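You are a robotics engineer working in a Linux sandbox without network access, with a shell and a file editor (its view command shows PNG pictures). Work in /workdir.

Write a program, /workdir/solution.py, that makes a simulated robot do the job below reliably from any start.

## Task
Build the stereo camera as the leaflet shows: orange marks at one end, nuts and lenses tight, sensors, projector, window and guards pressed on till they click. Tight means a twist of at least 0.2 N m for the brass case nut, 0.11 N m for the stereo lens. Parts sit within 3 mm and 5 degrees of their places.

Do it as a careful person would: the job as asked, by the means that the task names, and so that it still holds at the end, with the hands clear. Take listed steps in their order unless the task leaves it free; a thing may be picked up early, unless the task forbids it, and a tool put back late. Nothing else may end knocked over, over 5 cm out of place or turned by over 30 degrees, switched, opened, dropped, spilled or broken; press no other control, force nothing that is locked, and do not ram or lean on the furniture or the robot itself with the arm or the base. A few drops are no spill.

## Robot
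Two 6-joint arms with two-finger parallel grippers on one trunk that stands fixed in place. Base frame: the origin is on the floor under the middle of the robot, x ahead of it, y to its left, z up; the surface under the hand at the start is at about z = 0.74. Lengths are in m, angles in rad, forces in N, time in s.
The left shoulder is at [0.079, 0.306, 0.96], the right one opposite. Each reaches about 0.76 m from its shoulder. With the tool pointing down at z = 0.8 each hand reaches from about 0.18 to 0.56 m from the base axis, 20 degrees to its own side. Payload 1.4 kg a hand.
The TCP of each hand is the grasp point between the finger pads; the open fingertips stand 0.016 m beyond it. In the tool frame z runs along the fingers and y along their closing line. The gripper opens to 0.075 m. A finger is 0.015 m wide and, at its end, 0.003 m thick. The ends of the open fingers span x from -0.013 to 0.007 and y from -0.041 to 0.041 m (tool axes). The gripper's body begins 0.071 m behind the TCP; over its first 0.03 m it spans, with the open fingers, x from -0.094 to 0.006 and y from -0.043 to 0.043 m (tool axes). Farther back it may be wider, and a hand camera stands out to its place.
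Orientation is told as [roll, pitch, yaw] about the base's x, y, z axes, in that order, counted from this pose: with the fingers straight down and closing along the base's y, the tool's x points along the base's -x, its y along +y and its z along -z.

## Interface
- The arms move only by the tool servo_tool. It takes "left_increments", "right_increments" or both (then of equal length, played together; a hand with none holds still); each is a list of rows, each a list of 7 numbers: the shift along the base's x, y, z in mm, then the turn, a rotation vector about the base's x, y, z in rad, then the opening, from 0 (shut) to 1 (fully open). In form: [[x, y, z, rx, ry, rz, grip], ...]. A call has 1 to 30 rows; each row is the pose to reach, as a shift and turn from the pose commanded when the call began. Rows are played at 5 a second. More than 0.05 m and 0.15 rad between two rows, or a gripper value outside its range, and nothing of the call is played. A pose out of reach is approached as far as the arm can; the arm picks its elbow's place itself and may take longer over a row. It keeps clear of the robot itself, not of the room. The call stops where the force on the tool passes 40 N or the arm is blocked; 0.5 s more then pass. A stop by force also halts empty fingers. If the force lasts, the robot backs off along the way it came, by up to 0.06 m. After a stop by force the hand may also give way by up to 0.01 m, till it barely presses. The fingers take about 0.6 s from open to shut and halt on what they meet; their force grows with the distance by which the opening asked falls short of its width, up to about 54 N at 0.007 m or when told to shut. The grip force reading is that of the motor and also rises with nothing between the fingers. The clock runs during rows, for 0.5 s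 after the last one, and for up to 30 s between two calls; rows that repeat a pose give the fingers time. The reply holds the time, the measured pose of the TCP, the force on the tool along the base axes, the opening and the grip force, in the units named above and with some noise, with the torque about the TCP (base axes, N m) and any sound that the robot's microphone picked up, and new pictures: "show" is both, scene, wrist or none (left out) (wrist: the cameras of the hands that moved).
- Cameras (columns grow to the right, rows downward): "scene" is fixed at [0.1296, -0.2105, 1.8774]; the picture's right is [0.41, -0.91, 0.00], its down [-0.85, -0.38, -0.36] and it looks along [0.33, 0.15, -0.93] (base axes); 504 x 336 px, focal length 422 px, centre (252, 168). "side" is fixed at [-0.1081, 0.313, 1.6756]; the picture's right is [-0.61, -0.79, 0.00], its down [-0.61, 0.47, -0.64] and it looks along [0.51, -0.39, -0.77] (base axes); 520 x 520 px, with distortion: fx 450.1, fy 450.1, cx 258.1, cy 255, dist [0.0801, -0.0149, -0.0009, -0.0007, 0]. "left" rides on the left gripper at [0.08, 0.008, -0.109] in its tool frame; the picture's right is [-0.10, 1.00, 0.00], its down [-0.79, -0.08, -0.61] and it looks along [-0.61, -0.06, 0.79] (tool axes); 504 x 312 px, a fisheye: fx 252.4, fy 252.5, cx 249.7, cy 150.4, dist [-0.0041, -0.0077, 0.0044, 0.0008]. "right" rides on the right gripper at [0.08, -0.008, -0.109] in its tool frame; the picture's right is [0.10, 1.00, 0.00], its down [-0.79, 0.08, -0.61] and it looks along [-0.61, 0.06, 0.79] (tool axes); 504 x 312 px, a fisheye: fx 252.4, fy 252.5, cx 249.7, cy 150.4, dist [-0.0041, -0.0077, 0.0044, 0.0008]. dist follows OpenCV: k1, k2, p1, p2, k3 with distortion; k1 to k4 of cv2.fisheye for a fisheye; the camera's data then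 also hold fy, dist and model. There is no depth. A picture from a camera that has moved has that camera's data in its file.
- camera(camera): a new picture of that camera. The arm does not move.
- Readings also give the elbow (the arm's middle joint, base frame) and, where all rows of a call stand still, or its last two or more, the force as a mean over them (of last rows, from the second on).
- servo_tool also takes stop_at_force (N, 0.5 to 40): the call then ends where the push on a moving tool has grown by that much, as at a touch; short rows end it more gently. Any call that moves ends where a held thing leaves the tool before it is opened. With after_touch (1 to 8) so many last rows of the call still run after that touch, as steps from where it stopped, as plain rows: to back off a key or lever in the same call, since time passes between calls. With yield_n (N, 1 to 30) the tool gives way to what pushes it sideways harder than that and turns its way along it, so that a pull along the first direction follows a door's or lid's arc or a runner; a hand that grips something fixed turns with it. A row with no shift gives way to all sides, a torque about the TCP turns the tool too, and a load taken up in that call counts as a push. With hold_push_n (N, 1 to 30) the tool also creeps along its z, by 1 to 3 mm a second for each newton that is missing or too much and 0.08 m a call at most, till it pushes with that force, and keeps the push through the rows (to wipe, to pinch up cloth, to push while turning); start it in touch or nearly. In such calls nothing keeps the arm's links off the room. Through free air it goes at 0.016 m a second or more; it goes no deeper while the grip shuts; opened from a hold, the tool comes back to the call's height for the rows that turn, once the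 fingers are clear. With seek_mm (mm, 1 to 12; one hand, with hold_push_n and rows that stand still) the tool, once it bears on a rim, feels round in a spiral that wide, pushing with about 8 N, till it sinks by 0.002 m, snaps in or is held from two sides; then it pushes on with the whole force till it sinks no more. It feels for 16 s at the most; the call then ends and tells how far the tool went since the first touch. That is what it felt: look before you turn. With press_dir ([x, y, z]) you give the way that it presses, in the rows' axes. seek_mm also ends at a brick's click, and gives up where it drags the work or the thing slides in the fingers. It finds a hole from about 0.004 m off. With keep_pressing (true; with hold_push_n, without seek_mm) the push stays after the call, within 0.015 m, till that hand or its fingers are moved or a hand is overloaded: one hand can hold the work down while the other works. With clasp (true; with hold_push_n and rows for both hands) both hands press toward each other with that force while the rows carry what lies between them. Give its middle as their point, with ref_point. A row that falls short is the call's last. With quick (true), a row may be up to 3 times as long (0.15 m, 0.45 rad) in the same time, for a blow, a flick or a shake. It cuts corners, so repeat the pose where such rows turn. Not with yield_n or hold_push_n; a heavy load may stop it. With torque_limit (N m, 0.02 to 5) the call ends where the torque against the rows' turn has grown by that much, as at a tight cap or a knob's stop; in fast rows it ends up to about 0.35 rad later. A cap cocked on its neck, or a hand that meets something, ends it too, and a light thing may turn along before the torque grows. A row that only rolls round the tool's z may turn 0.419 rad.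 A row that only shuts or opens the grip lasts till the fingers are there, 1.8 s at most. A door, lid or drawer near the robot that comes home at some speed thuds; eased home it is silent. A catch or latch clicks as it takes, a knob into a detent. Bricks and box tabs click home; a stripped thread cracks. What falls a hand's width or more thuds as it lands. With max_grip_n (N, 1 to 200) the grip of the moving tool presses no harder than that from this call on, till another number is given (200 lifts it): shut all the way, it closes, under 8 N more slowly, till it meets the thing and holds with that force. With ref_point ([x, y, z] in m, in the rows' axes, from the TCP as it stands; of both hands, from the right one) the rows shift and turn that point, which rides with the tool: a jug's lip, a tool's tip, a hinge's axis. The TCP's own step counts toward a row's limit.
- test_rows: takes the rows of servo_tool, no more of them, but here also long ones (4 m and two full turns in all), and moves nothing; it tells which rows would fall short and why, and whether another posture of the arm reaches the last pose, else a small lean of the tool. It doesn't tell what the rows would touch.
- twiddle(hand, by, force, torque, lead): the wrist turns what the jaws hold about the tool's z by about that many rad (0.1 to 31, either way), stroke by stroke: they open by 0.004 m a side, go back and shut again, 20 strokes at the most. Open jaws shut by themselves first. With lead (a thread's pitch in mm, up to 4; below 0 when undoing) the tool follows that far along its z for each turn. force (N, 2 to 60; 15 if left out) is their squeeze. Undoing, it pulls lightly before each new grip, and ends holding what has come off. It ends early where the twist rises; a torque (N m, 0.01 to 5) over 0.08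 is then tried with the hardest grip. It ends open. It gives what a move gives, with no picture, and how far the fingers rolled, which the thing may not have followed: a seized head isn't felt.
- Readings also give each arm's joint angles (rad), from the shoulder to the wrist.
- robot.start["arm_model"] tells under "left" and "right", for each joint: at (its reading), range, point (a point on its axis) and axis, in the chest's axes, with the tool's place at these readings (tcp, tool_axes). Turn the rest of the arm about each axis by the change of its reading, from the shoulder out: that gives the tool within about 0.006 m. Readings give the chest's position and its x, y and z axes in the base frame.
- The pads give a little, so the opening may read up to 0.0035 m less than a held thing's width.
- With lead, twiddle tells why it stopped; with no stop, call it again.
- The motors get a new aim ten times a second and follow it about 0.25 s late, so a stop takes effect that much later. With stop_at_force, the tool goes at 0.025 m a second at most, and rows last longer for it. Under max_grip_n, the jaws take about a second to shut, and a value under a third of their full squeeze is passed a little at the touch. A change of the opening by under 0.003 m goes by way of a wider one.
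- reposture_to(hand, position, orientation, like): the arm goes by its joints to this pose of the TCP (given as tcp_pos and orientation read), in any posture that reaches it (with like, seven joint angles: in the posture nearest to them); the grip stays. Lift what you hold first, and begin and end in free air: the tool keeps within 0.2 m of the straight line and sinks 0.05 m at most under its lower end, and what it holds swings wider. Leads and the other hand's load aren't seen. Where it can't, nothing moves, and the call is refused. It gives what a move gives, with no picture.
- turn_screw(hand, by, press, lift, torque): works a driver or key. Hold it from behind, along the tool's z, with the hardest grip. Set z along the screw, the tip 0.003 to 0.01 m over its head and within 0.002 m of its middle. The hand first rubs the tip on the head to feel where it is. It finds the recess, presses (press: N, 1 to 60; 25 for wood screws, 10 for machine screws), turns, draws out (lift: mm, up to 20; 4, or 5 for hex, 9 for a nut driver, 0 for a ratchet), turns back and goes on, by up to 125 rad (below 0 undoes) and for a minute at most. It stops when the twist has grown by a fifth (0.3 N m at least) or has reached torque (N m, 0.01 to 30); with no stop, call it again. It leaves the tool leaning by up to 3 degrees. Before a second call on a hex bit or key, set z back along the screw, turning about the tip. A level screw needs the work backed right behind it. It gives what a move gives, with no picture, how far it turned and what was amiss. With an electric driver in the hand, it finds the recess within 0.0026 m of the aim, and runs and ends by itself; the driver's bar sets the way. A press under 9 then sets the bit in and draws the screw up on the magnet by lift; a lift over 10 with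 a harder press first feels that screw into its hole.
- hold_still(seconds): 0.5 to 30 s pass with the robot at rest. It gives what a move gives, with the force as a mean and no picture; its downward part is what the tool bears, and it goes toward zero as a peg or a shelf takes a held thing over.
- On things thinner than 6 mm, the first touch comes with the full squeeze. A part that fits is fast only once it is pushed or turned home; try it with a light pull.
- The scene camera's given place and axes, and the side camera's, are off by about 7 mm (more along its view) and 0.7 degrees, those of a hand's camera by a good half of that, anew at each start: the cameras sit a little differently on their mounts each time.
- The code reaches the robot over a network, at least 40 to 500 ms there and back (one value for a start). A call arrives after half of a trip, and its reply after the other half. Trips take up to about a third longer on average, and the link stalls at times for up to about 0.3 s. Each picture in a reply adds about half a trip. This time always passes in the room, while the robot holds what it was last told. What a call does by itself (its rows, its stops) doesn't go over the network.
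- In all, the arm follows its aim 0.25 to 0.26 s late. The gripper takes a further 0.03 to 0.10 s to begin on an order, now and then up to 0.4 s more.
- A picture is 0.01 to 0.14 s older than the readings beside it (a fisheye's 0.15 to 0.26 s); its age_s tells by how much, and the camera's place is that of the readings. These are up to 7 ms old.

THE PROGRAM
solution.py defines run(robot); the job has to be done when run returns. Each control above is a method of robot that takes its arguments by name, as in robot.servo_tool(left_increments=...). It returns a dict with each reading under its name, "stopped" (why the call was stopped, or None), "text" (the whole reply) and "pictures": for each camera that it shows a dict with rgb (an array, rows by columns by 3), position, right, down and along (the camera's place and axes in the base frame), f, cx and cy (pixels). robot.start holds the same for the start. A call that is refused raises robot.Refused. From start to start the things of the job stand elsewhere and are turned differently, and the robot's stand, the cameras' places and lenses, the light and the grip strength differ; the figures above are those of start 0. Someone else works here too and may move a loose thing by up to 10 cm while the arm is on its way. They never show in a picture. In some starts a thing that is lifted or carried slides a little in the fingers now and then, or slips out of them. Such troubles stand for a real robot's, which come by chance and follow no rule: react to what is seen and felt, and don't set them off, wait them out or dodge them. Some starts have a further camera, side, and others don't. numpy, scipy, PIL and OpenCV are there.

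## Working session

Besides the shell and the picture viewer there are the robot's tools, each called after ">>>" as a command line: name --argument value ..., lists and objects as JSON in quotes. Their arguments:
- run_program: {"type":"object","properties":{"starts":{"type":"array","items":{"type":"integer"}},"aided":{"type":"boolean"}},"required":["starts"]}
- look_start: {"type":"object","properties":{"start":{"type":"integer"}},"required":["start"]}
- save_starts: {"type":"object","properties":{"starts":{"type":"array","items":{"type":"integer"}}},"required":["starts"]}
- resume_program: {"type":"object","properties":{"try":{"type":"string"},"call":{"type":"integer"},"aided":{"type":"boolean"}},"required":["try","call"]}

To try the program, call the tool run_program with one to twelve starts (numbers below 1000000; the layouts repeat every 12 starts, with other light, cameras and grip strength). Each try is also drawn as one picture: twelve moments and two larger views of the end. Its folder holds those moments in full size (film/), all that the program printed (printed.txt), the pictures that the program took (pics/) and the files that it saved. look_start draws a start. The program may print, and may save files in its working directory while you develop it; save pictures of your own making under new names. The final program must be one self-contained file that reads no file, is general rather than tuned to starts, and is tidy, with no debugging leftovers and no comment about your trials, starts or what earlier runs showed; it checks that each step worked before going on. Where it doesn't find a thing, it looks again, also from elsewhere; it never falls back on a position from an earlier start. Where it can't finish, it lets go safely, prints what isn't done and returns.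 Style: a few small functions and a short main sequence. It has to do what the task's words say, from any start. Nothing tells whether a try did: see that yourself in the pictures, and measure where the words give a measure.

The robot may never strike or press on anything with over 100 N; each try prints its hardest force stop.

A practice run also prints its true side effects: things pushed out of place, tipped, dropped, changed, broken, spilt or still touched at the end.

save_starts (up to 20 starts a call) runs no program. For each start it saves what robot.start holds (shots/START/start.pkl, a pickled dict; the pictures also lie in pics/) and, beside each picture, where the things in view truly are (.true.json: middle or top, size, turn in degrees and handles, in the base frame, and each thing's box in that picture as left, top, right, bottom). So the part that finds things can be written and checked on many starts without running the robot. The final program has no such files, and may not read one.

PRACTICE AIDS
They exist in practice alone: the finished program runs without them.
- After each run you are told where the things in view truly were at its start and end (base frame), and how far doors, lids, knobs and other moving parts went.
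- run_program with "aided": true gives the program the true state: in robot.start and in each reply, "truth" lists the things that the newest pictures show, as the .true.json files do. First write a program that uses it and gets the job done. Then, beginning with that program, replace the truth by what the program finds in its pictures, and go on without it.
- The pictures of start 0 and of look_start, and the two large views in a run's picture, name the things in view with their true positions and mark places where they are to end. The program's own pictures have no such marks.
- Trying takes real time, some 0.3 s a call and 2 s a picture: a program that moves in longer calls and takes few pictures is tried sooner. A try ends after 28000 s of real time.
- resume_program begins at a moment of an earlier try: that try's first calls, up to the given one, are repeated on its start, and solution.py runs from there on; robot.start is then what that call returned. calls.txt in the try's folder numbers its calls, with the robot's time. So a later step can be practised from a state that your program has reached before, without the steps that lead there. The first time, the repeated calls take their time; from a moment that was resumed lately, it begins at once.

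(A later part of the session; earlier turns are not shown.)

```bash
cd /workdir; ls; ls dev dev/src; wc -l dev/src/*.py; cat dev/mk.sh; cat dev/dbg.py
```

```text
dev
pics
runs
shots
solution.py
start0
view
dev:
ba.py
ba2.py
core.py
dbg.py
e0.py
e1.py
e2.py
e3.py
e4.py
e5.py
e6.py
e7.py
e8.py
fit.py
k0.py
kin.py
layout0.pkl
layout1.pkl
layout10.pkl
layout11.pkl
layout2.pkl
layout3.pkl
layout4.pkl
layout5.pkl
layout6.pkl
layout7.pkl
layout8.pkl
layout9.pkl
mk.sh
mock.py
models.py
mont.py
src
src_v1
src_v2
sub.py
t1.py
t10.py
t11.py
t12.py
t13.py
t14.py
t15.py
t16.py
t2.py
t20.py
t21.py
t22.py
t23.py
t24.py
t25.py
t26.py
t27.py
t28.py
t3.py
t4.py
t5.py
t6.py
t7.py
t8.py
t9.py
x1.py
x2.py
x3.py
x4.py
xlib.py

dev/src:
a_geometry.py
b_shapes.py
c_vision.py
d_belief.py
e_arm.py
e_find.py
f_plan.py
g_cell.py
h_job.py
  153 dev/src/a_geometry.py
  143 dev/src/b_shapes.py
  178 dev/src/c_vision.py
  203 dev/src/d_belief.py
  158 dev/src/e_arm.py
  121 dev/src/e_find.py
  139 dev/src/f_plan.py
  206 dev/src/g_cell.py
  293 dev/src/h_job.py
 1594 total
#!/bin/bash
cd /workdir; cat dev/src/[a-y]_*.py dev/dbg.py "$@" > solution.py; python -c "import ast;ast.parse(open('solution.py').read())"


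# ======== development only
import pickle, time
np.set_printoptions(precision=1, suppress=True, linewidth=200)
class Rec:
    def __init__(s, robot):
        s.r = robot; s.log = [('start', {}, robot.start, {})]; s.start = robot.start; s.Refused = robot.Refused; s.cell = None; s.truth = robot.start.get('truth')
    def __getattr__(s, n):
        f = getattr(s.r, n)
        def g(**k):
            t0 = time.time(); o = f(**k); s.log.append((n, k, {**o, 'pictures': {c: {a: b for a, b in p.items() if a != 'rgb'} for c, p in (o.get('pictures') or {}).items()}}, dict(wall=(t0, time.time()), cpu=time.process_time())))
            if o.get('pictures') and 'truth' in o: s.truth = o['truth']
            keys = ('clock', 'left', 'right', 'chest', 'stops so far')
            extra = [l for l in o.get('text', '').split('\n') if l.strip() and (not l.startswith(keys) or 'reach' in l)]
            if o.get('stopped') or extra: print('   #', len(s.log) - 1, o.get('stopped'), ' | '.join(extra)[:300])
            return o
        return g
    def note(s, **k): s.log[-1][3].update(k)
    def save(s):
        for n, k, o, notes in s.log:
            for p in (o.get('pictures') or {}).values(): p.pop('rgb', None)
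        pickle.dump(s.log, open('log.pkl', 'wb'))
def truthT(t): return upright([*t['centre'][:2], t['foot_top_z'][0]], math.radians(t['yaw']))
def truth_of(rec, thing):
    c = [t for t in rec.truth or [] if t['name'].split()[-1] == thing.kind]
    if not c: return None
    t = min(c, key=lambda t: np.linalg.norm(np.array(t['centre']) - thing.position))
    return t if np.linalg.norm(np.array(t['centre']) - thing.position) < .08 else None
def tr(rec, thing):
    t = truth_of(rec, thing); p = rec.cell.plate_true
    if t is None: return 'T?'
    l = apply(inverse(p), np.array([*t['centre'][:2], t['foot_top_z'][0]])) * 1000
    return f"T[{l[0]:.0f} {l[1]:.0f} {l[2]:.0f} y{t['yaw'] + 90:.0f} t{t['tilt']}]"
def bel(cell, thing):
    l = inverse(cell.plate.pose) @ thing.pose
    return f"B[{l[0,3]*1000:.1f} {l[1,3]*1000:.1f} {l[2,3]*1000:.1f} y{math.degrees(yaw_of(l)):.1f} t{math.degrees(lean_of(l)):.1f}]"
def state(arm):
    o = arm.reply; h = arm.hand; d = difference(arm.reading, arm.command) * 1000
    arm.robot.note(hand=h, command=arm.command.copy(), pose=arm.pose.copy())
    return f"#{len(arm.robot.log)-1} lag{d.round(1)} F{np.array(o[h+'_wrist_force'])} Mz{o[h+'_wrist_torque'][2]:.2f} w{o[h+'_gripper_width']*1000:.1f} g{o[h+'_grasp_force']:.0f}"
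_believe = believe; MATCHES = []
def believe(match, thing, bias, slack=None):
    _believe(match, thing, bias, slack)
    if getattr(match, 'surprise', 0) > 20: print('   surprise', thing.kind, round(match.surprise), (untwist(inverse(match.expected) @ match.T) * 1000).round(1))
_match_thing = match_thing
def match_thing(picture, thing, things, slack=0.0):
    m = _match_thing(picture, thing, things, slack); rec = REC[0]
    if m.in_view >= 12:
        rec.log[-1][3].setdefault('matches', []).append(dict(kind=thing.kind, hand=getattr(picture.camera.parent, 'hand', 'scene'), T=m.T, expected=m.expected, score=m.score, count=m.count, pixels=getattr(m, 'pixels', None), agrees=getattr(m, 'agrees', None), held=thing.parent is picture.camera.parent, mount=picture.camera.local, others=[(o.kind, inverse(o.pose) @ thing.pose) for o in things if o is not thing and overlap(picture.camera, thing, o)]))
    return m
REC = [None]
def aided_cell(rec):
    cell = rec.cell = Cell(rec)
    for t in rec.start['truth']:
        k = t['name'].split()[-1]
        if k in MODELS:
            T = truthT(t); T[2, 3] = TABLE_Z
            th = cell.add(k, T, spread([2, 2, .05], [.2, .2, 15]) if k != 'plate' else spread([.3, .3, .01], [.01, .01, .3]))
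            if k == 'plate': cell.plate, cell.plate_true = th, T
    print([t.kind for t in cell.things])
    return cell
def run(robot):
    rec = REC[0] = Rec(robot)
    try: experiment(rec)
    finally: rec.save()
def resumed_cell(rec):
    truth = {}; rec.start = dict(rec.start); rec.start['pictures'] = dict(rec.start.get('pictures') or {})
    for cam in ('scene', 'left', 'right'):
        o = rec.camera(camera=cam); rec.start['pictures'][cam] = o['pictures'][cam]
        for t in o['truth']: truth[t['name'], round(t['centre'][0], 2), round(t['centre'][1], 2)] = t
    cell = rec.cell = Cell(rec)
    for t in sorted(truth.values(), key=lambda t: 'plate' not in t['name']):
        k = t['name'].split()[-1]
        if k in MODELS:
            T = truthT(t); on = T[2, 3] > TABLE_Z + .01
            if not on: T[2, 3] = TABLE_Z
            th = cell.add(k, T, spread([2, 2, .05], [.2, .2, 15]) if k != 'plate' else spread([.3, .3, .01], [.01, .01, .3]))
            if k == 'plate': cell.plate, cell.plate_true = th, T
            if on: th.put(cell.plate, inverse(cell.plate.pose) @ T, spread(.5, 5))
    for a in cell.arms: a.opening = a.width; a.adrift = True; a.set_opening(FULL_OPENING, 4)
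    print([(t.kind, t.parent is not None) for t in cell.things])
    return cell
```

```bash
cd /workdir; cat dev/src/a_geometry.py dev/src/b_shapes.py
```

```text
"""Builds the stereo camera of the leaflet with two soft arms, guided by their hand cameras."""
import collections
import contextlib
import itertools
import math

import cv2
import numpy as np
from scipy.linalg import block_diag
from scipy.spatial import ConvexHull
from scipy.spatial.transform import Rotation

MM = 0.001
TABLE_Z = 0.74
SIDE = {"left": 1, "right": -1}
UP = np.array([0.0, 0.0, 1.0])
FULL_OPENING = 0.075


class Trouble(Exception):
    """Something didn't work out; another try may mend it."""


class Moved(Trouble):
    """Things don't lie as they were believed to."""


class Slipped(Trouble):
    """A held part has left the fingers."""


# ---------------------------------------------------------------- poses

def rotation(vector):
    return cv2.Rodrigues(np.asarray(vector, float))[0]


def rotation_vector(R):
    return Rotation.from_matrix(R).as_rotvec()


def pose(R, position):
    T = np.eye(4)
    T[:3, :3], T[:3, 3] = R, position
    return T


def upright(position, yaw=0.0):
    return pose(rotation(UP * yaw), position)


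def shifted(T, shift):
    T = T.copy()
    T[..., :3, 3] += shift
    return T


def inverse(T):
    return pose(T[:3, :3].T, -T[:3, :3].T @ T[:3, 3])


def apply(T, points):
    return np.asarray(points) @ T[:3, :3].T + T[:3, 3]


def twist(step):
    return pose(rotation(step[3:]), step[:3])


def untwist(T):
    return np.r_[T[:3, 3], rotation_vector(T[:3, :3])]


def adjoint(T):
    """Carries a small motion (shift, turn) from T's own frame to the outer one."""
    R = T[:3, :3]
    return np.block([[R, np.cross(T[:3, 3], R.T).T], [np.zeros((3, 3)), R]])


def yaw_of(T):
    return math.atan2(T[1, 0], T[0, 0])


def lean_of(T):
    return math.acos(np.clip(T[2, 2], -1, 1))


def wrapped(angle, period=2 * math.pi):
    return (angle + period / 2) % period - period / 2


def tool_pose(position, yaw, tilt):
    """Fingers down, then tilted away from the hand camera about their level closing line."""
    yaw, tilt = np.broadcast_arrays(yaw, tilt)
    c, s, ct, st = np.cos(yaw), np.sin(yaw), np.cos(tilt), np.sin(tilt)
    T = np.zeros(yaw.shape + (4, 4))
    T[..., :3, 0] = np.stack([-c * ct, -s * ct, -st], -1)
    T[..., :3, 1] = np.stack([-s, c, 0 * c], -1)
    T[..., :3, 2] = np.stack([c * st, s * st, -ct], -1)
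    T[..., 3, 3] = 1
    return shifted(T, position)


# ---------------------------------------------------------------- the arms' kinematics

JOINT_LOW = np.array([-2.56, -1.51, 0.33, -1.51, 0.06, -2.03])
JOINT_HIGH = np.array([3.0, 2.04, 3.03, 1.51, 3.08, 2.03])
JOINT_HOME = np.array([0, 0, 1, 1, 1, 0]) * math.pi / 2
JOINT_POINTS = np.array([[0, 0, 0], [20, 0, 0], [20, 0, 264], [265, 0, 324], [265, 0, 250], [265, 0, 250]]) * MM
UPPER_ARM, FOREARM, STRAIGHT_ELBOW = 0.264, math.hypot(0.245, 0.06), math.atan2(0.06, 0.245)
TOOL_DOWN = np.diag([-1.0, 1.0, -1.0])


def shoulder(hand):
    return np.array([0.06, 0.3 * SIDE[hand], 0.96])


def bearing(hand, position):
    """The direction in which the arm reaches out to a position."""
    offset = position - shoulder(hand)
    return math.atan2(offset[1], offset[0])


def forward(hand, joints):
    """The tool's pose, and the small motion that each joint gives it."""
    side = SIDE[hand]
    axes = np.array([[0, 0, -side], [0, 1, 0], [0, 1, 0], [0, 1, 0], [side, 0, 0], [0, 0, side]], float)
    T, points, turned_axes = upright(shoulder(hand)), [], []
    for point, axis, angle in zip(JOINT_POINTS, axes, joints - JOINT_HOME):
        points.append(apply(T, point))
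        turned_axes.append(T[:3, :3] @ axis)
        R = rotation(axis * angle)
        T = T @ pose(R, point - R @ point)
    return T @ pose(TOOL_DOWN, [0.221, 0, 0.0837]), np.hstack([np.cross(points, turned_axes), turned_axes]).T


def backward(hand, T):
    """Joint angles for one or many tool poses; the elbow is straight where they lie too far."""
    side, x, z = SIDE[hand], T[..., :3, 0], T[..., :3, 2]
    wrist = T[..., :3, 3] - 0.1663 * z - 0.044 * x - shoulder(hand)
    swing = np.arctan2(wrist[..., 1], wrist[..., 0])
    c, s = np.cos(swing), np.sin(swing)
    tilt = np.arctan2(z[..., 0] * c + z[..., 1] * s, -z[..., 2])
    out = wrist[..., 0] * c + wrist[..., 1] * s - 0.02 - 0.074 * np.sin(tilt)
    up = wrist[..., 2] + 0.074 * np.cos(tilt)
    cosine = (out ** 2 + up ** 2 - UPPER_ARM ** 2 - FOREARM ** 2) / (2 * UPPER_ARM * FOREARM)
    bend = np.arccos(np.clip(cosine, -1, 1))
    lift = np.arctan2(out, up) - np.arctan2(FOREARM * np.sin(bend), UPPER_ARM + FOREARM * np.cos(bend))
    elbow = bend + STRAIGHT_ELBOW
    sway = math.pi / 2 + side * np.arcsin(np.clip(z[..., 1] * c - z[..., 0] * s, -1, 1))
    sway_axis = np.stack([c * np.cos(tilt), s * np.cos(tilt), np.sin(tilt)], -1)
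    roll = side * np.arctan2((np.cross(sway_axis, x) * z).sum(-1), -(sway_axis * x).sum(-1))
    return np.stack([-side * swing, lift, elbow, math.pi - tilt - lift - elbow, sway, roll], -1)


# ---------------------------------------------------------------- what the things look like

TABLE_GREY, BEIGE, BLACK, LILAC = (165, 165, 165), (215, 212, 200), (45, 45, 48), (135, 135, 165)
ORANGE, GREEN, BLUE, RED = (225, 110, 50), (45, 110, 60), (20, 70, 140), (205, 40, 35)
GOLD, CREAM, STEEL, WHITE = (200, 160, 55), (205, 198, 175), (180, 180, 180), (200, 200, 195)
STUD_X, LENS_X, SINK_X = 116, 62, 30


def box(x, y, half_x, half_y, bottom, top, colour, edges="tbs"):
    """Sizes in mm; edges names those worth looking for: top, bottom, sides."""
    return False, (x, y, half_x, half_y, bottom, top), colour, edges


def cylinder(x, radius, bottom, top, colour, edges="tbs"):
    return True, (x, 0, radius, radius, bottom, top), colour, edges


def disc(x, radius, height, colour):
    return cylinder(x, radius, height, height + 0.05, colour, "t")


class Model:
    """A thing as upright boxes and cylinders, with the origin in the middle of its foot."""

    def __init__(self, *shapes):
        rounds, sizes, colours, self.edge_kinds = zip(*shapes)
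        self.round, self.colour = np.array(rounds), np.array(colours, float)
        self.middle, self.half, self.heights = np.split(np.array(sizes) * MM, 3, axis=1)
        self.extent = (np.abs(self.middle) + self.half).max(0)
        self.height = self.heights.max()
        self.radius = math.hypot(*self.extent, self.height / 2)
        self.rims = [self._rim(i) for i in range(len(shapes))]
        self.outline = np.array([[*point, z] for (rim, _), heights in zip(self.rims, self.heights) for point in rim[::4] for z in heights])
        self.footprint = np.array(list(itertools.product(*(np.linspace(-e, e, int(e / 0.006) + 2) for e in self.extent), [MM])))

    def _rim(self, i):
        half = self.half[i]
        if self.round[i]:
            angles = np.linspace(0, 2 * math.pi, max(16, int(half[0] * 4700)), endpoint=False)
            c, s = np.cos(angles), np.sin(angles)
            return self.middle[i] + half * np.c_[c, s], np.c_[-s, c]
        points, directions = [], []
        for along, sign in itertools.product(np.eye(2), (-1, 1)):
            length = half @ along
            steps = np.linspace(-1, 1, int(np.clip(length / MM, 3, 60))) * max(length - 1.5 * MM, length / 2)
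            points.append(self.middle[i] + np.outer(steps, along) + sign * half * (1 - along))
            directions.append(np.tile(along, (len(steps), 1)))
        return np.vstack(points), np.vstack(directions)

    def _posts(self, i, eye):
        if not self.round[i]:
            return self.middle[i] + self.half[i] * np.array([[1, 1], [1, -1], [-1, 1], [-1, -1]])
        x, y = eye[:2] - self.middle[i]
        angles = math.atan2(y, x) + np.array([1, -1]) * math.acos(min(1, self.half[i, 0] / math.hypot(x, y, 1e-9)))
        return self.middle[i] + self.half[i] * np.c_[np.cos(angles), np.sin(angles)]

    def edges(self, eye):
        """Points on the edges, the edges' directions and the shapes that they belong to."""
        rows = []
        for i, (kinds, (bottom, top), (rim, along)) in enumerate(zip(self.edge_kinds, self.heights, self.rims)):
            ones = np.ones(len(rim))
            rows += [np.c_[rim, z * ones, along, 0 * ones, i * ones] for k, z in (("t", top), ("b", bottom)) if k in kinds]
            if "s" in kinds:
                levels = np.linspace(bottom, top, max(2, int((top - bottom) * 750)) + 2)[1:-1]
                rows.append([[*post, z, *UP, i] for post in self._posts(i, eye) for z in levels])
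        rows = np.vstack(rows)
        return rows[:, :3], rows[:, 3:6], rows[:, 6].astype(int)

    def cast(self, eye, rays):
        """For each ray the depth (9 for a miss), the shape, whether on its side, and the colour hit."""
        rays = np.where(np.abs(rays) < 1e-9, 1e-9, rays)
        low, high = ((z - eye[2]) / rays[:, 2:] for z in self.heights.T)
        offset = self.middle - eye[:2]
        (mid_x, span_x), (mid_y, span_y) = (
            (offset[:, k] / rays[:, k, None], self.half[:, k] / np.abs(rays[:, k, None])) for k in (0, 1))
        flat, toward = (rays[:, :2] ** 2).sum(1, keepdims=True), rays[:, :2] @ offset.T
        square = toward ** 2 - flat * ((offset ** 2).sum(1) - self.half[:, 0] ** 2)
        root = np.sqrt(np.maximum(square, 0))
        enter = np.where(self.round, np.where(square > 0, (toward - root) / flat, 9), np.maximum(mid_x - span_x, mid_y - span_y))
        leave = np.where(self.round, (toward + root) / flat, np.minimum(mid_x + span_x, mid_y + span_y))
        depth = np.maximum(enter, np.minimum(low, high))
        depth = np.where((depth > 0) & (depth <= np.minimum(leave, np.maximum(low, high))), depth, 9)
        first = np.arange(len(rays)), depth.argmin(1)
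        hit = depth[first] < 9
        on_side = hit & (enter[first] == depth[first])
        colour = np.where(hit[:, None], self.colour[first[1]] * np.where(on_side, 0.7, 1)[:, None], TABLE_GREY)
        return depth[first], np.where(hit, first[1], -1), on_side, colour

    def distance(self, points):
        """How far points lie from the thing; below zero inside it."""
        offset = np.abs(points[..., None, :2] - self.middle)
        beside = np.where(self.round, np.hypot(offset[..., 0], offset[..., 1]) - self.half[:, 0], (offset - self.half).max(-1))
        z = points[..., None, 2]
        return np.maximum(beside, np.maximum(z - self.heights[:, 1], self.heights[:, 0] - z)).min(-1)


ENDS = (-1, 1)
LONG_KINDS = ("plate", "shell", "board")
CORNERS = list(itertools.product(ENDS, ENDS))
MODELS = {
    "plate": Model(
        box(0, 0, 153.6, 39.5, 0, 6, BEIGE, "t"), box(0, 0, 132, 28, 6, 14.3, BLACK),
        box(0, 0, 94.8, 13.75, 14.3, 17.3, LILAC, "t"), box(-105.1, 0, 6.75, 23.8, 14.3, 14.5, ORANGE, "t"),
        *[cylinder(e * STUD_X, 6.6, 14.3, 17.1, STEEL, "t") for e in ENDS],
        *[cylinder(e * STUD_X, 3, 17.1, 60, (130, 130, 130), "s") for e in ENDS],
        *[box(e * 123.5, f * 32.3, 9, 3.3, 6, 12.2, BEIGE, "t") for e, f in CORNERS],
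        *[box(e * 136.4, f * 26, 3.3, 9.6, 6, 12.2, BEIGE, "t") for e, f in CORNERS]),
    "board": Model(
        box(0, 0, 125, 22, 0, 2, GREEN), box(-102.8, 0, 6.4, 22, 2, 2.1, ORANGE, "t"), box(0, 0, 7.6, 7.6, 2, 7.3, CREAM),
        *[disc(e * STUD_X, 3.5, 2, TABLE_GREY) for e in ENDS],
        *[box(e * LENS_X, 0, 5.6, 5.6, 2, 7.3, CREAM) for e in ENDS],
        *[box(e * SINK_X, 0, 7.8, 14, 2, 18, (125, 125, 128), "bs") for e in ENDS]),
    "shell": Model(
        box(0, 0, 132, 28, 0, 30.5, BLUE), box(-96.5, 0, 6.4, 24.7, 30.5, 30.7, ORANGE, "t"), disc(0, 9.7, 30.5, (20, 30, 45)),
        *[disc(e * STUD_X, 3.9, 30.5, (10, 25, 50)) for e in ENDS],
        *[cylinder(e * LENS_X, 17.4, 30.5, 38, STEEL, "t") for e in ENDS],
        *[disc(e * LENS_X, 12.9, 38, (50, 60, 80)) for e in ENDS]),
    "sensor": Model(
        box(0, 0, 13.8, 13.8, 0, 14.5, BLACK), box(0, 0, 8.9, 8.9, 14.5, 16.1, GOLD, "t"),
        box(0, 0, 6.5, 6.5, 16.1, 16.2, (70, 135, 140), "t")),
    "projector": Model(cylinder(0, 14.3, 0, 16.1, RED), cylinder(0, 8.2, 16.1, 18.7, RED, "t"), disc(0, 5.9, 19.1, (60, 60, 60))),
    "spacer": Model(cylinder(0, 6.9, 0, 20.9, WHITE), disc(0, 3.6, 20.9, (70, 68, 60))),
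    "nut": Model(cylinder(0, 11.8, 5.3, 14.7, GOLD), cylinder(0, 8.3, 0, 5.3, GOLD, "bs"), disc(0, 3.2, 14.7, (90, 65, 15))),
    "window": Model(cylinder(0, 14, 4.8, 16, BLACK), cylinder(0, 8.7, 0, 4.8, BLACK, "bs"), disc(0, 13, 16.8, (130, 90, 95))),
    "lens": Model(cylinder(0, 15, 5.7, 39, BLACK), cylinder(0, 11.5, 0, 5.7, (110, 110, 110), "bs"), disc(0, 13.8, 39.5, (95, 95, 105))),
    "guard": Model(
        cylinder(0, 21, 0, 45.2, (200, 200, 200), "bs"), cylinder(0, 21, 45.2, 47.9, (55, 55, 55), "tb"),
        disc(0, 14.5, 48.1, (100, 100, 100))),
}

# One finger's outline in the tool frame, y counted from its pad: down the outer side, round the tip, up the inner side.
FINGER = np.array([
    [6.6, 16.5, -32.8], [6.7, 10.2, -17.7], [6.6, 7.5, -10.7], [6.6, 4.7, 5.4], [6.8, 2.6, 16], [6, 0, 16],
    [-4.1, 0, 15.8], [-15.1, 0, 4.4], [-24.9, 0.5, -6.5], [-44.6, 1.8, -28.3]]) * MM
PAD = np.array([-2.5, 0, 10]) * MM  # where the pads bear
FINGER_ROOT = np.array([[-90, 2, -71], [6.6, 0, -75], [6.6, 30, -75], [6.6, 29, -58]]) * MM


def on_both_fingers(points, opening):
    one = points + [0, opening / 2, 0]
    return np.stack([one, one * [1, -1, 1]])
```

```bash
cd /workdir; cat dev/src/c_vision.py dev/src/d_belief.py
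```

```text
# ---------------------------------------------------------------- pictures

# Edge points of a model, their pixels and normals, the colour step across them, and whether that may be reversed.
Edges = collections.namedtuple("Edges", "points pixels normals contrast either_way")


class Picture:
    """One picture with its lens, and a mask of where the hand's own fingers are in the way."""

    def __init__(self, data, camera):
        self.rgb, self.camera, self.lens = data["rgb"], camera, data.get("dist")
        self.fisheye = data.get("model") == "fisheye"
        self.focal, self.centre = np.array([data["f"], data.get("fy", data["f"])]), np.array([data["cx"], data["cy"]])
        self.light = cv2.GaussianBlur((self.rgb / np.float32(160)) ** 2, (0, 0), 0.6)
        self.hidden = np.zeros(self.rgb.shape[:2], np.uint8)

    def _spread(self, value):
        """The lens's radial distortion at an angle (fisheye) or a radius."""
        k, square = self.lens, value ** 2
        if k is None:
            return 1.0
        return 1 + square * (k[0] + square * (k[1] + square * (k[2] + square * k[3] if self.fisheye else k[4])))

    def project(self, points):
        """Pixels of points that are given in the camera's frame."""
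        radius = np.hypot(points[..., :1], points[..., 1:2]) + 1e-12
        angle = np.arctan2(radius, points[..., 2:])
        value = angle if self.fisheye else np.tan(np.minimum(angle, 1.0))
        return points[..., :2] / radius * value * self._spread(value) * self.focal + self.centre

    def rays(self, pixels):
        flat = (np.asarray(pixels, float) - self.centre) / self.focal
        value = radius = np.linalg.norm(flat, axis=-1, keepdims=True) + 1e-12
        for _ in range(5):
            value = radius / self._spread(value)
        angle = value if self.fisheye else np.arctan(value)
        return np.concatenate([flat / radius * np.sin(angle), np.cos(angle)], -1)

    def hide_fingers(self, opening):
        tool = inverse(self.camera.local)
        for outline in on_both_fingers(np.vstack([FINGER, FINGER_ROOT]), opening):
            ring = np.linspace(outline, np.roll(outline, 1, 0), 6).reshape(-1, 3)
            cv2.fillConvexPoly(self.hidden, cv2.convexHull(self.project(apply(tool, ring)).round().astype(np.int32)), 1)
        self.hidden[235:, 130:370] = 1
        self.hidden = cv2.dilate(self.hidden, np.ones((5, 5)))

    def shows(self, pixels):
        rows, columns = self.hidden.shape
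        x, y = pixels.round().astype(int).T
        inside = (x > 3) & (x < columns - 4) & (y > 3) & (y < rows - 4)
        return inside & (self.hidden[y * inside, x * inside] == 0)

    def normals(self, T, points, directions):
        pixels = self.project(apply(T, points))
        along = self.project(apply(T, points + directions * 1e-4)) - pixels
        return pixels, along[:, ::-1] * [-1, 1] / (np.linalg.norm(along, axis=1, keepdims=True) + 1e-12)

    def sensitivity(self, T, points):
        """The points' pixels, and how these move with a small motion of the thing at T."""
        pixels = self.project(apply(T, points))
        return pixels, np.stack([self.project(apply(T @ twist(e * 1e-5), points)) - pixels for e in np.eye(6)], -1) / 1e-5

    def find_edges(self, edges, reach):
        """Along each normal, the offset and strength of the nearest step of the expected colour."""
        steps = np.arange(-reach - 1, reach + 1.01, 0.5)
        places = (edges.pixels[:, None] + steps[:, None] * edges.normals[:, None]).astype(np.float32)
        profile = cv2.remap(self.light, places, None, cv2.INTER_CUBIC, borderMode=cv2.BORDER_REPLICATE)
        profile = 80 * (profile * edges.contrast[:, None] / np.sqrt(np.abs(profile.mean((1, 2), keepdims=True)) + 0.02)).sum(2)
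        slope, steps = profile[:, 2:] - profile[:, :-2], steps[2:-2]
        slope[edges.either_way] = np.abs(slope[edges.either_way])
        before, here, after = slope[:, :-2], slope[:, 1:-1], slope[:, 2:]
        merit = np.where((here >= before) & (here > after) & (here > 4), np.sqrt(np.abs(here)) * np.exp(-(steps / reach) ** 2), 0)
        best = np.arange(len(merit)), merit.argmax(1)
        fraction = (before - after)[best] / np.minimum((before - 2 * here + after)[best], -1e-6)
        return steps[best[1]] + np.clip(fraction / 4, -0.5, 0.5), here[best] * (merit[best] > 0)

    def search(self, edges, reach, turns):
        """The edges' pixels after the shift and turn that lay them best on the picture."""
        _, pixels, normals, contrast, either_way = edges
        smooth = cv2.GaussianBlur(self.rgb.astype(np.float32), (0, 0), 1.2)
        gradient = np.stack([cv2.Sobel(smooth, -1, 1, 0, scale=1 / 8), cv2.Sobel(smooth, -1, 0, 1, scale=1 / 8)], 2)
        gradient[self.hidden > 0] = 0
        some = np.linspace(0, len(pixels) - 1, min(len(pixels), 200)).astype(int)
        grid = np.arange(-reach, reach + 0.1, 2)
        shifts, middle = np.stack(np.meshgrid(grid, grid), -1).reshape(-1, 1, 2), pixels.mean(0)
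        best_score, best = -1, pixels
        for turn in turns:
            R = rotation(UP * turn)[:2, :2]
            turned, across = (pixels - middle) @ R.T + middle, normals[some] @ R.T
            x, y = np.moveaxis((turned[some] + shifts).round().astype(int).clip(0, np.array(smooth.shape[1::-1]) - 1), -1, 0)
            gx, gy = np.einsum("snkc,nc->ksn", gradient[y, x], contrast[some].astype(np.float32))
            edge = gx * across[:, 0] + gy * across[:, 1]
            edge = np.maximum(np.where(either_way[some], np.abs(edge), edge) - np.abs(gx * across[:, 1] - gy * across[:, 0]), 0)
            scores = (edge / (edge + 6)).mean(1)
            if scores.max() > best_score:
                best_score, best = scores.max(), turned + shifts[scores.argmax()]
        return best


def visible_edges(picture, model, T, others):
    """The model's edges that show with some contrast when it is at T in the camera's frame."""
    eye = inverse(T)[:3, 3]
    points, directions, owners = model.edges(eye)
    pixels, normals = picture.normals(T, points, directions)
    points, pixels, normals, owners = (a[picture.shows(pixels)] for a in (points, pixels, normals, owners))
    rays = picture.rays(pixels + np.array([-0.15, 0.15, -1.6, 1.6])[:, None, None] * normals).reshape(-1, 3) @ T[:3, :3]
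    depth, shape, on_side, colour = model.cast(eye, rays)
    for other, relative in others:
        other_depth, _, _, other_colour = other.cast(apply(relative, eye), rays @ relative[:3, :3].T)
        nearer = other_depth < depth
        depth[nearer], shape[nearer], on_side[nearer], colour[nearer] = other_depth[nearer], -1, False, other_colour[nearer]
    depth, shape, on_side, colour = (a.reshape(4, len(points), *a.shape[1:]) for a in (depth, shape, on_side, colour))
    step = colour[1] - colour[0]
    size = np.linalg.norm(step, axis=1)
    keep = ((size > 30) & (shape[:2] == owners).any(0)
            & (depth[:2].min(0) > np.linalg.norm(points - eye, axis=1) - 2 * MM)
            & (np.linalg.norm(colour[2:] - colour[:2], axis=2).max(0) < 0.35 * size))
    hue = step[keep] - 0.5 * step[keep].mean(1, keepdims=True)
    return Edges(points[keep], pixels[keep], normals[keep], hue / np.linalg.norm(hue, axis=1, keepdims=True), size[keep] < 100)


def finger_edges(picture, opening, T):
    """The same for the two dark fingers of the hand that carries the camera."""
    counts = [10, 10, 8, 8, 3, 4, 6, 8, 10]
    outline = np.vstack([np.linspace(a, b, n + 2)[1:-1] for a, b, n in zip(FINGER, FINGER[1:], counts)])
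    directions = on_both_fingers(np.repeat(np.diff(FINGER, axis=0), counts, 0), 0) * [[[1]], [[-1]]]
    points = on_both_fingers(outline, opening).reshape(-1, 3)
    pixels, normals = picture.normals(T, points, directions.reshape(-1, 3))
    return Edges(points, pixels, normals, np.full(points.shape, 3 ** -0.5), np.zeros(len(points), bool))


class Match:
    """Lays a thing's edges on a picture, starting from an expected pose in the camera with this covariance."""

    def __init__(self, picture, edges_at, expected, covariance):
        self.picture, self.edges_at, self.expected, self.prior = picture, edges_at, expected, np.linalg.inv(covariance)
        self.T, self.count, self.score = expected, 0, 0.0
        edges = edges_at(expected)
        points, pixels = edges[:2]
        self.in_view = len(points)
        if self.in_view < 12:
            return
        motion = picture.sensitivity(expected, points)[1]
        doubt, twisting = (np.sqrt(np.einsum("nki,ij,nkj->n", m, covariance, m).mean()) for m in (motion, motion - motion.mean(0)))
        if doubt > 2.5:
            turn = min(0.1, 1.5 * twisting / np.linalg.norm(pixels.std(0)))
            turns = np.linspace(-turn, turn, 1 + 2 * min(3, int(turn * pixels.std(0).max() / 1.5))) * (turn * pixels.std(0).max() > 1.5)
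            self._shift_onto(points, picture.search(edges, min(2 * round(doubt + 1), 40), turns))
        for reach in (4, 3, 2, 1.5, 1.5)[0 if doubt > 2.5 else 1:]:
            self._snap(reach)

    def _solve(self, motion, misses, weights):
        self.information, pull = (motion.T * weights) @ motion, (motion.T * weights) @ misses
        step = np.linalg.solve(self.information + self.prior, pull - self.prior @ untwist(inverse(self.expected) @ self.T))
        self.T, self.pull = self.T @ twist(step), pull - self.information @ step

    def _shift_onto(self, points, targets):
        for _ in range(2):
            pixels, motion = self.picture.sensitivity(self.T, points)
            self._solve(motion.reshape(-1, 6), (targets - pixels).ravel(), 2 / len(points))

    def _snap(self, reach):
        edges = self.edges_at(self.T)
        points, pixels, normals = edges[:3]
        if len(points) < 12:
            self.count, self.score = 0, 0.0
            return
        offsets, strength = self.picture.find_edges(edges, reach)
        targets = pixels + offsets[:, None] * normals
        for _ in range(3):
            pixels, motion = self.picture.sensitivity(self.T, points)
            misses = ((targets - pixels) * normals).sum(1)
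            weights = 4 * strength / (strength + 10) / (1 + (misses / (0.3 * reach)) ** 2) ** (1 if reach > 2 else 2)
            self._solve((motion * normals[:, :, None]).sum(1), misses, weights)
        self.pixels, self.agrees = pixels, (strength > 0) & (np.abs(misses) < 0.8)
        self.count, self.score = self.agrees.sum(), self.agrees.mean()


# ---------------------------------------------------------------- what is believed, and how surely

def spread(shift, turn, frame=np.eye(4)):
    """The covariance of a pose, from deviations in mm and mrad along and about the axes of a frame."""
    root = adjoint(frame) * np.r_[np.broadcast_to(shift, 3), np.broadcast_to(turn, 3)] * MM
    return root @ root.T


def on_table(shift, turn, T):
    """The same for a thing that can only slide and turn on the table."""
    return spread([shift, shift, 0.05], [0.2, 0.2, turn], pose(T[:3, :3].T, np.zeros(3)))


class Belief:
    """One Kalman filter over the arms' errors and the poses of the cameras and things."""

    def __init__(self):
        self.members, self.covariance = [], np.zeros((0, 0))

    def add(self, member, doubt):
        size = len(self.covariance)
        self.members.append(member)
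        self.covariance = block_diag(self.covariance, doubt)
        return np.arange(size, len(self.covariance))

    def remove(self, member):
        self.members.remove(member)
        self.covariance = np.delete(np.delete(self.covariance, member.span, 0), member.span, 1)
        for other in self.members:
            other.span = other.span - len(member.span) * (other.span > member.span[0])

    def loosen(self, span, doubt):
        self.covariance[np.ix_(span, span)] += doubt

    def rewrite(self, span, rows):
        """Makes these errors the given linear function of all errors."""
        self.covariance[span] = rows @ self.covariance
        self.covariance[:, span] = self.covariance @ rows.T

    def learn(self, rows, information, evidence):
        """Takes in a measurement of rows @ errors, given in information form."""
        linked = self.covariance @ rows.T
        gain = linked @ np.linalg.inv(np.eye(len(rows)) + information @ rows @ linked)
        self.covariance -= gain @ information @ linked.T
        self.covariance = (self.covariance + self.covariance.T) / 2
        for member in self.members:
            member.correct(gain[member.span] @ evidence)

    def rows(self, frame):
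        """How the errors move a frame, as a small motion in the base frame."""
        rows = np.zeros((6, len(self.covariance)))
        while frame is not None:
            rows[:, frame.span] = frame.sensitivity()
            frame = frame.parent
        return rows

    def relative_rows(self, frame, seen_from):
        return adjoint(inverse(frame.pose)) @ (self.rows(frame) - self.rows(seen_from))


class Thing:
    """A frame that stands on the table (no parent) or rides on a hand or on another thing."""

    def __init__(self, belief, kind, parent, local, doubt):
        self.belief, self.kind, self.model, self.parent, self.local = belief, kind, MODELS.get(kind), parent, local
        self.span = belief.add(self, doubt)

    @property
    def pose(self):
        return self.local if self.parent is None else self.parent.pose @ self.local

    @property
    def position(self):
        return self.pose[:3, 3]

    @property
    def slack(self):
        """How the thing may have moved unnoticed: slid between the pads, or nudged on the table."""
        if isinstance(self.parent, Linkage) and self.model:
            return spread([4, 0.2, 4], [5, 100, 5], inverse(self.local) @ upright(PAD))
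        return on_table(3, 30, self.pose) * (self.parent is None and self.kind != "plate")

    def sensitivity(self):
        return adjoint(self.pose)

    def correct(self, error):
        self.local = self.local @ twist(error)

    def loosen(self, doubt):
        self.belief.loosen(self.span, doubt)

    def put(self, parent, local, doubt):
        """Forgets where the thing was."""
        self.belief.rewrite(self.span, np.zeros((6, len(self.belief.covariance))))
        self.parent, self.local = parent, local
        self.loosen(doubt)

    def hand_to(self, parent):
        """From now on the thing rides on this parent, from where it is."""
        self.belief.rewrite(self.span, self.belief.relative_rows(self, parent))
        self.parent, self.local = parent, self.pose if parent is None else inverse(parent.pose) @ self.pose


class Linkage:
    """Where an arm's tool truly is. Each joint has an offset, sag, backlash, give under load and a drifting rest,
    and the whole arm sits a little twisted on its shoulder."""

    parent = None
    USUAL_POSTURE = np.array([0, 1.2, 1.0, 0.7, 1.57, 0])
    DRIFT = spread(0.7, 2.5)

    def __init__(self, belief, hand, joints):
        self.belief, self.hand, self.joints = belief, hand, joints
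        self.errors, self.last_way, self.strain = np.zeros((6, 6)), np.zeros(6), np.zeros(6)
        self.errors[3] = -0.06
        self.span = belief.add(self, block_diag(spread([20, 30, 30], 45), spread([2, 5, 5], 6), spread([2, 1, 1], 2),
                                                spread(40, 40), self.DRIFT, spread(10, 20)))
        self.correct(np.zeros(36))

    def _factors(self, joints, strain):
        return 1, joints - self.USUAL_POSTURE, self.last_way, strain, 1

    def _joint_error(self, joints, strain=0):
        return sum(error * factor for error, factor in zip(self.errors, self._factors(joints, strain)))

    def correct(self, error):
        self.errors = self.errors + error.reshape(6, 6)
        mount = upright(shoulder(self.hand))
        self.base = mount @ twist(self.errors[5]) @ inverse(mount)
        tool, self.motions = forward(self.hand, self.joints + self._joint_error(self.joints, self.strain))
        self.pose = self.base @ tool

    def sensitivity(self):
        motions = adjoint(self.base) @ self.motions
        return np.hstack([motions * factor for factor in self._factors(self.joints, self.strain)]
                         + [adjoint(self.base @ upright(shoulder(self.hand)))])

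    def read(self, joints, strain):
        change, self.joints, self.strain = joints - self.joints, joints, strain
        self.last_way = np.clip(self.last_way + change / 0.004, -1, 1)
        kept, span = math.exp(-np.linalg.norm(change) / 0.6), self.span[24:30]
        self.belief.rewrite(span, kept * np.eye(len(self.belief.covariance))[span])
        self.belief.loosen(span, self.DRIFT * (1 - kept ** 2))
        self.errors[4] *= kept
        self.correct(np.zeros(36))

    def doubt(self):
        self.belief.loosen(self.span[24:30], 16 * self.DRIFT)

    def joints_for(self, T):
        """The readings at which the tool truly has one or many poses."""
        joints = backward(self.hand, inverse(self.base) @ T)
        return joints - self._joint_error(joints)


def overlap(camera, a, b):
    """Whether two things may cover each other in the camera's view."""
    views = [apply(t.pose, UP * t.model.height / 2) - camera.position for t in (a, b)]
    distances = np.linalg.norm(views, axis=1)
    widths = np.arcsin(np.minimum(1, np.array([a.model.radius, b.model.radius]) / distances))
    return math.acos(np.clip(views[0] @ views[1] / distances.prod(), -1, 1)) < widths.sum()


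def picture_bias(match, size):
    """Covariance of the error that blur and an imperfect model leave in the fitted pose of a thing of this size."""
    eye = inverse(match.T)[:3, 3]
    pixel = np.linalg.norm(eye) / match.picture.focal[0]
    covariance = np.diag(np.repeat([0.2 * pixel, 0.3 * pixel / size], 3) ** 2)
    covariance[:3, :3] += np.outer(eye, eye) * (0.3 * pixel / size) ** 2
    return covariance


def believe(match, thing, bias=None):
    """Takes a match in. Where it is too far off for the belief, the thing is taken to have moved within its slack."""
    belief, camera = thing.belief, match.picture.camera
    if bias is None:
        bias = picture_bias(match, thing.model.extent[0] * (0.7 if thing.parent is camera.parent and thing.kind not in LONG_KINDS else 2))
    rows, miss = belief.relative_rows(thing, camera), untwist(inverse(thing.pose) @ camera.pose @ match.T)
    damping = np.linalg.inv(np.eye(6) + match.information @ (bias + np.eye(6) * (0.05 * np.linalg.norm(miss[:3])) ** 2))
    information, evidence = damping @ match.information, damping @ (match.pull + match.information @ miss)
    expected = rows @ belief.covariance @ rows.T + 1e-12 * np.eye(6)
    unmoved, moved = (evidence @ np.linalg.solve(np.linalg.inv(doubt) + information, evidence) for doubt in (expected, expected + thing.slack))
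    if moved - unmoved > 20:
        thing.loosen(thing.slack)
    belief.learn(rows, information, evidence)


def recognise(picture, thing, things):
    """Looks for a thing where it is believed to be, and learns from it. Returns None if it is out of view."""
    belief, world = thing.belief, thing.pose
    T, rows = inverse(picture.camera.pose) @ world, belief.relative_rows(thing, picture.camera)
    others = [(other.model, inverse(other.pose) @ world) for other in things
              if other is not thing and overlap(picture.camera, thing, other)]
    covariance = 3 * rows @ belief.covariance @ rows.T + spread(0.3, 2) + thing.slack
    match = Match(picture, lambda at: visible_edges(picture, thing.model, at, others), T, covariance)
    if match.in_view < 20:
        return None
    if match.score > 0.55 and match.count >= 18:
        believe(match, thing)
        return True
    return False
```

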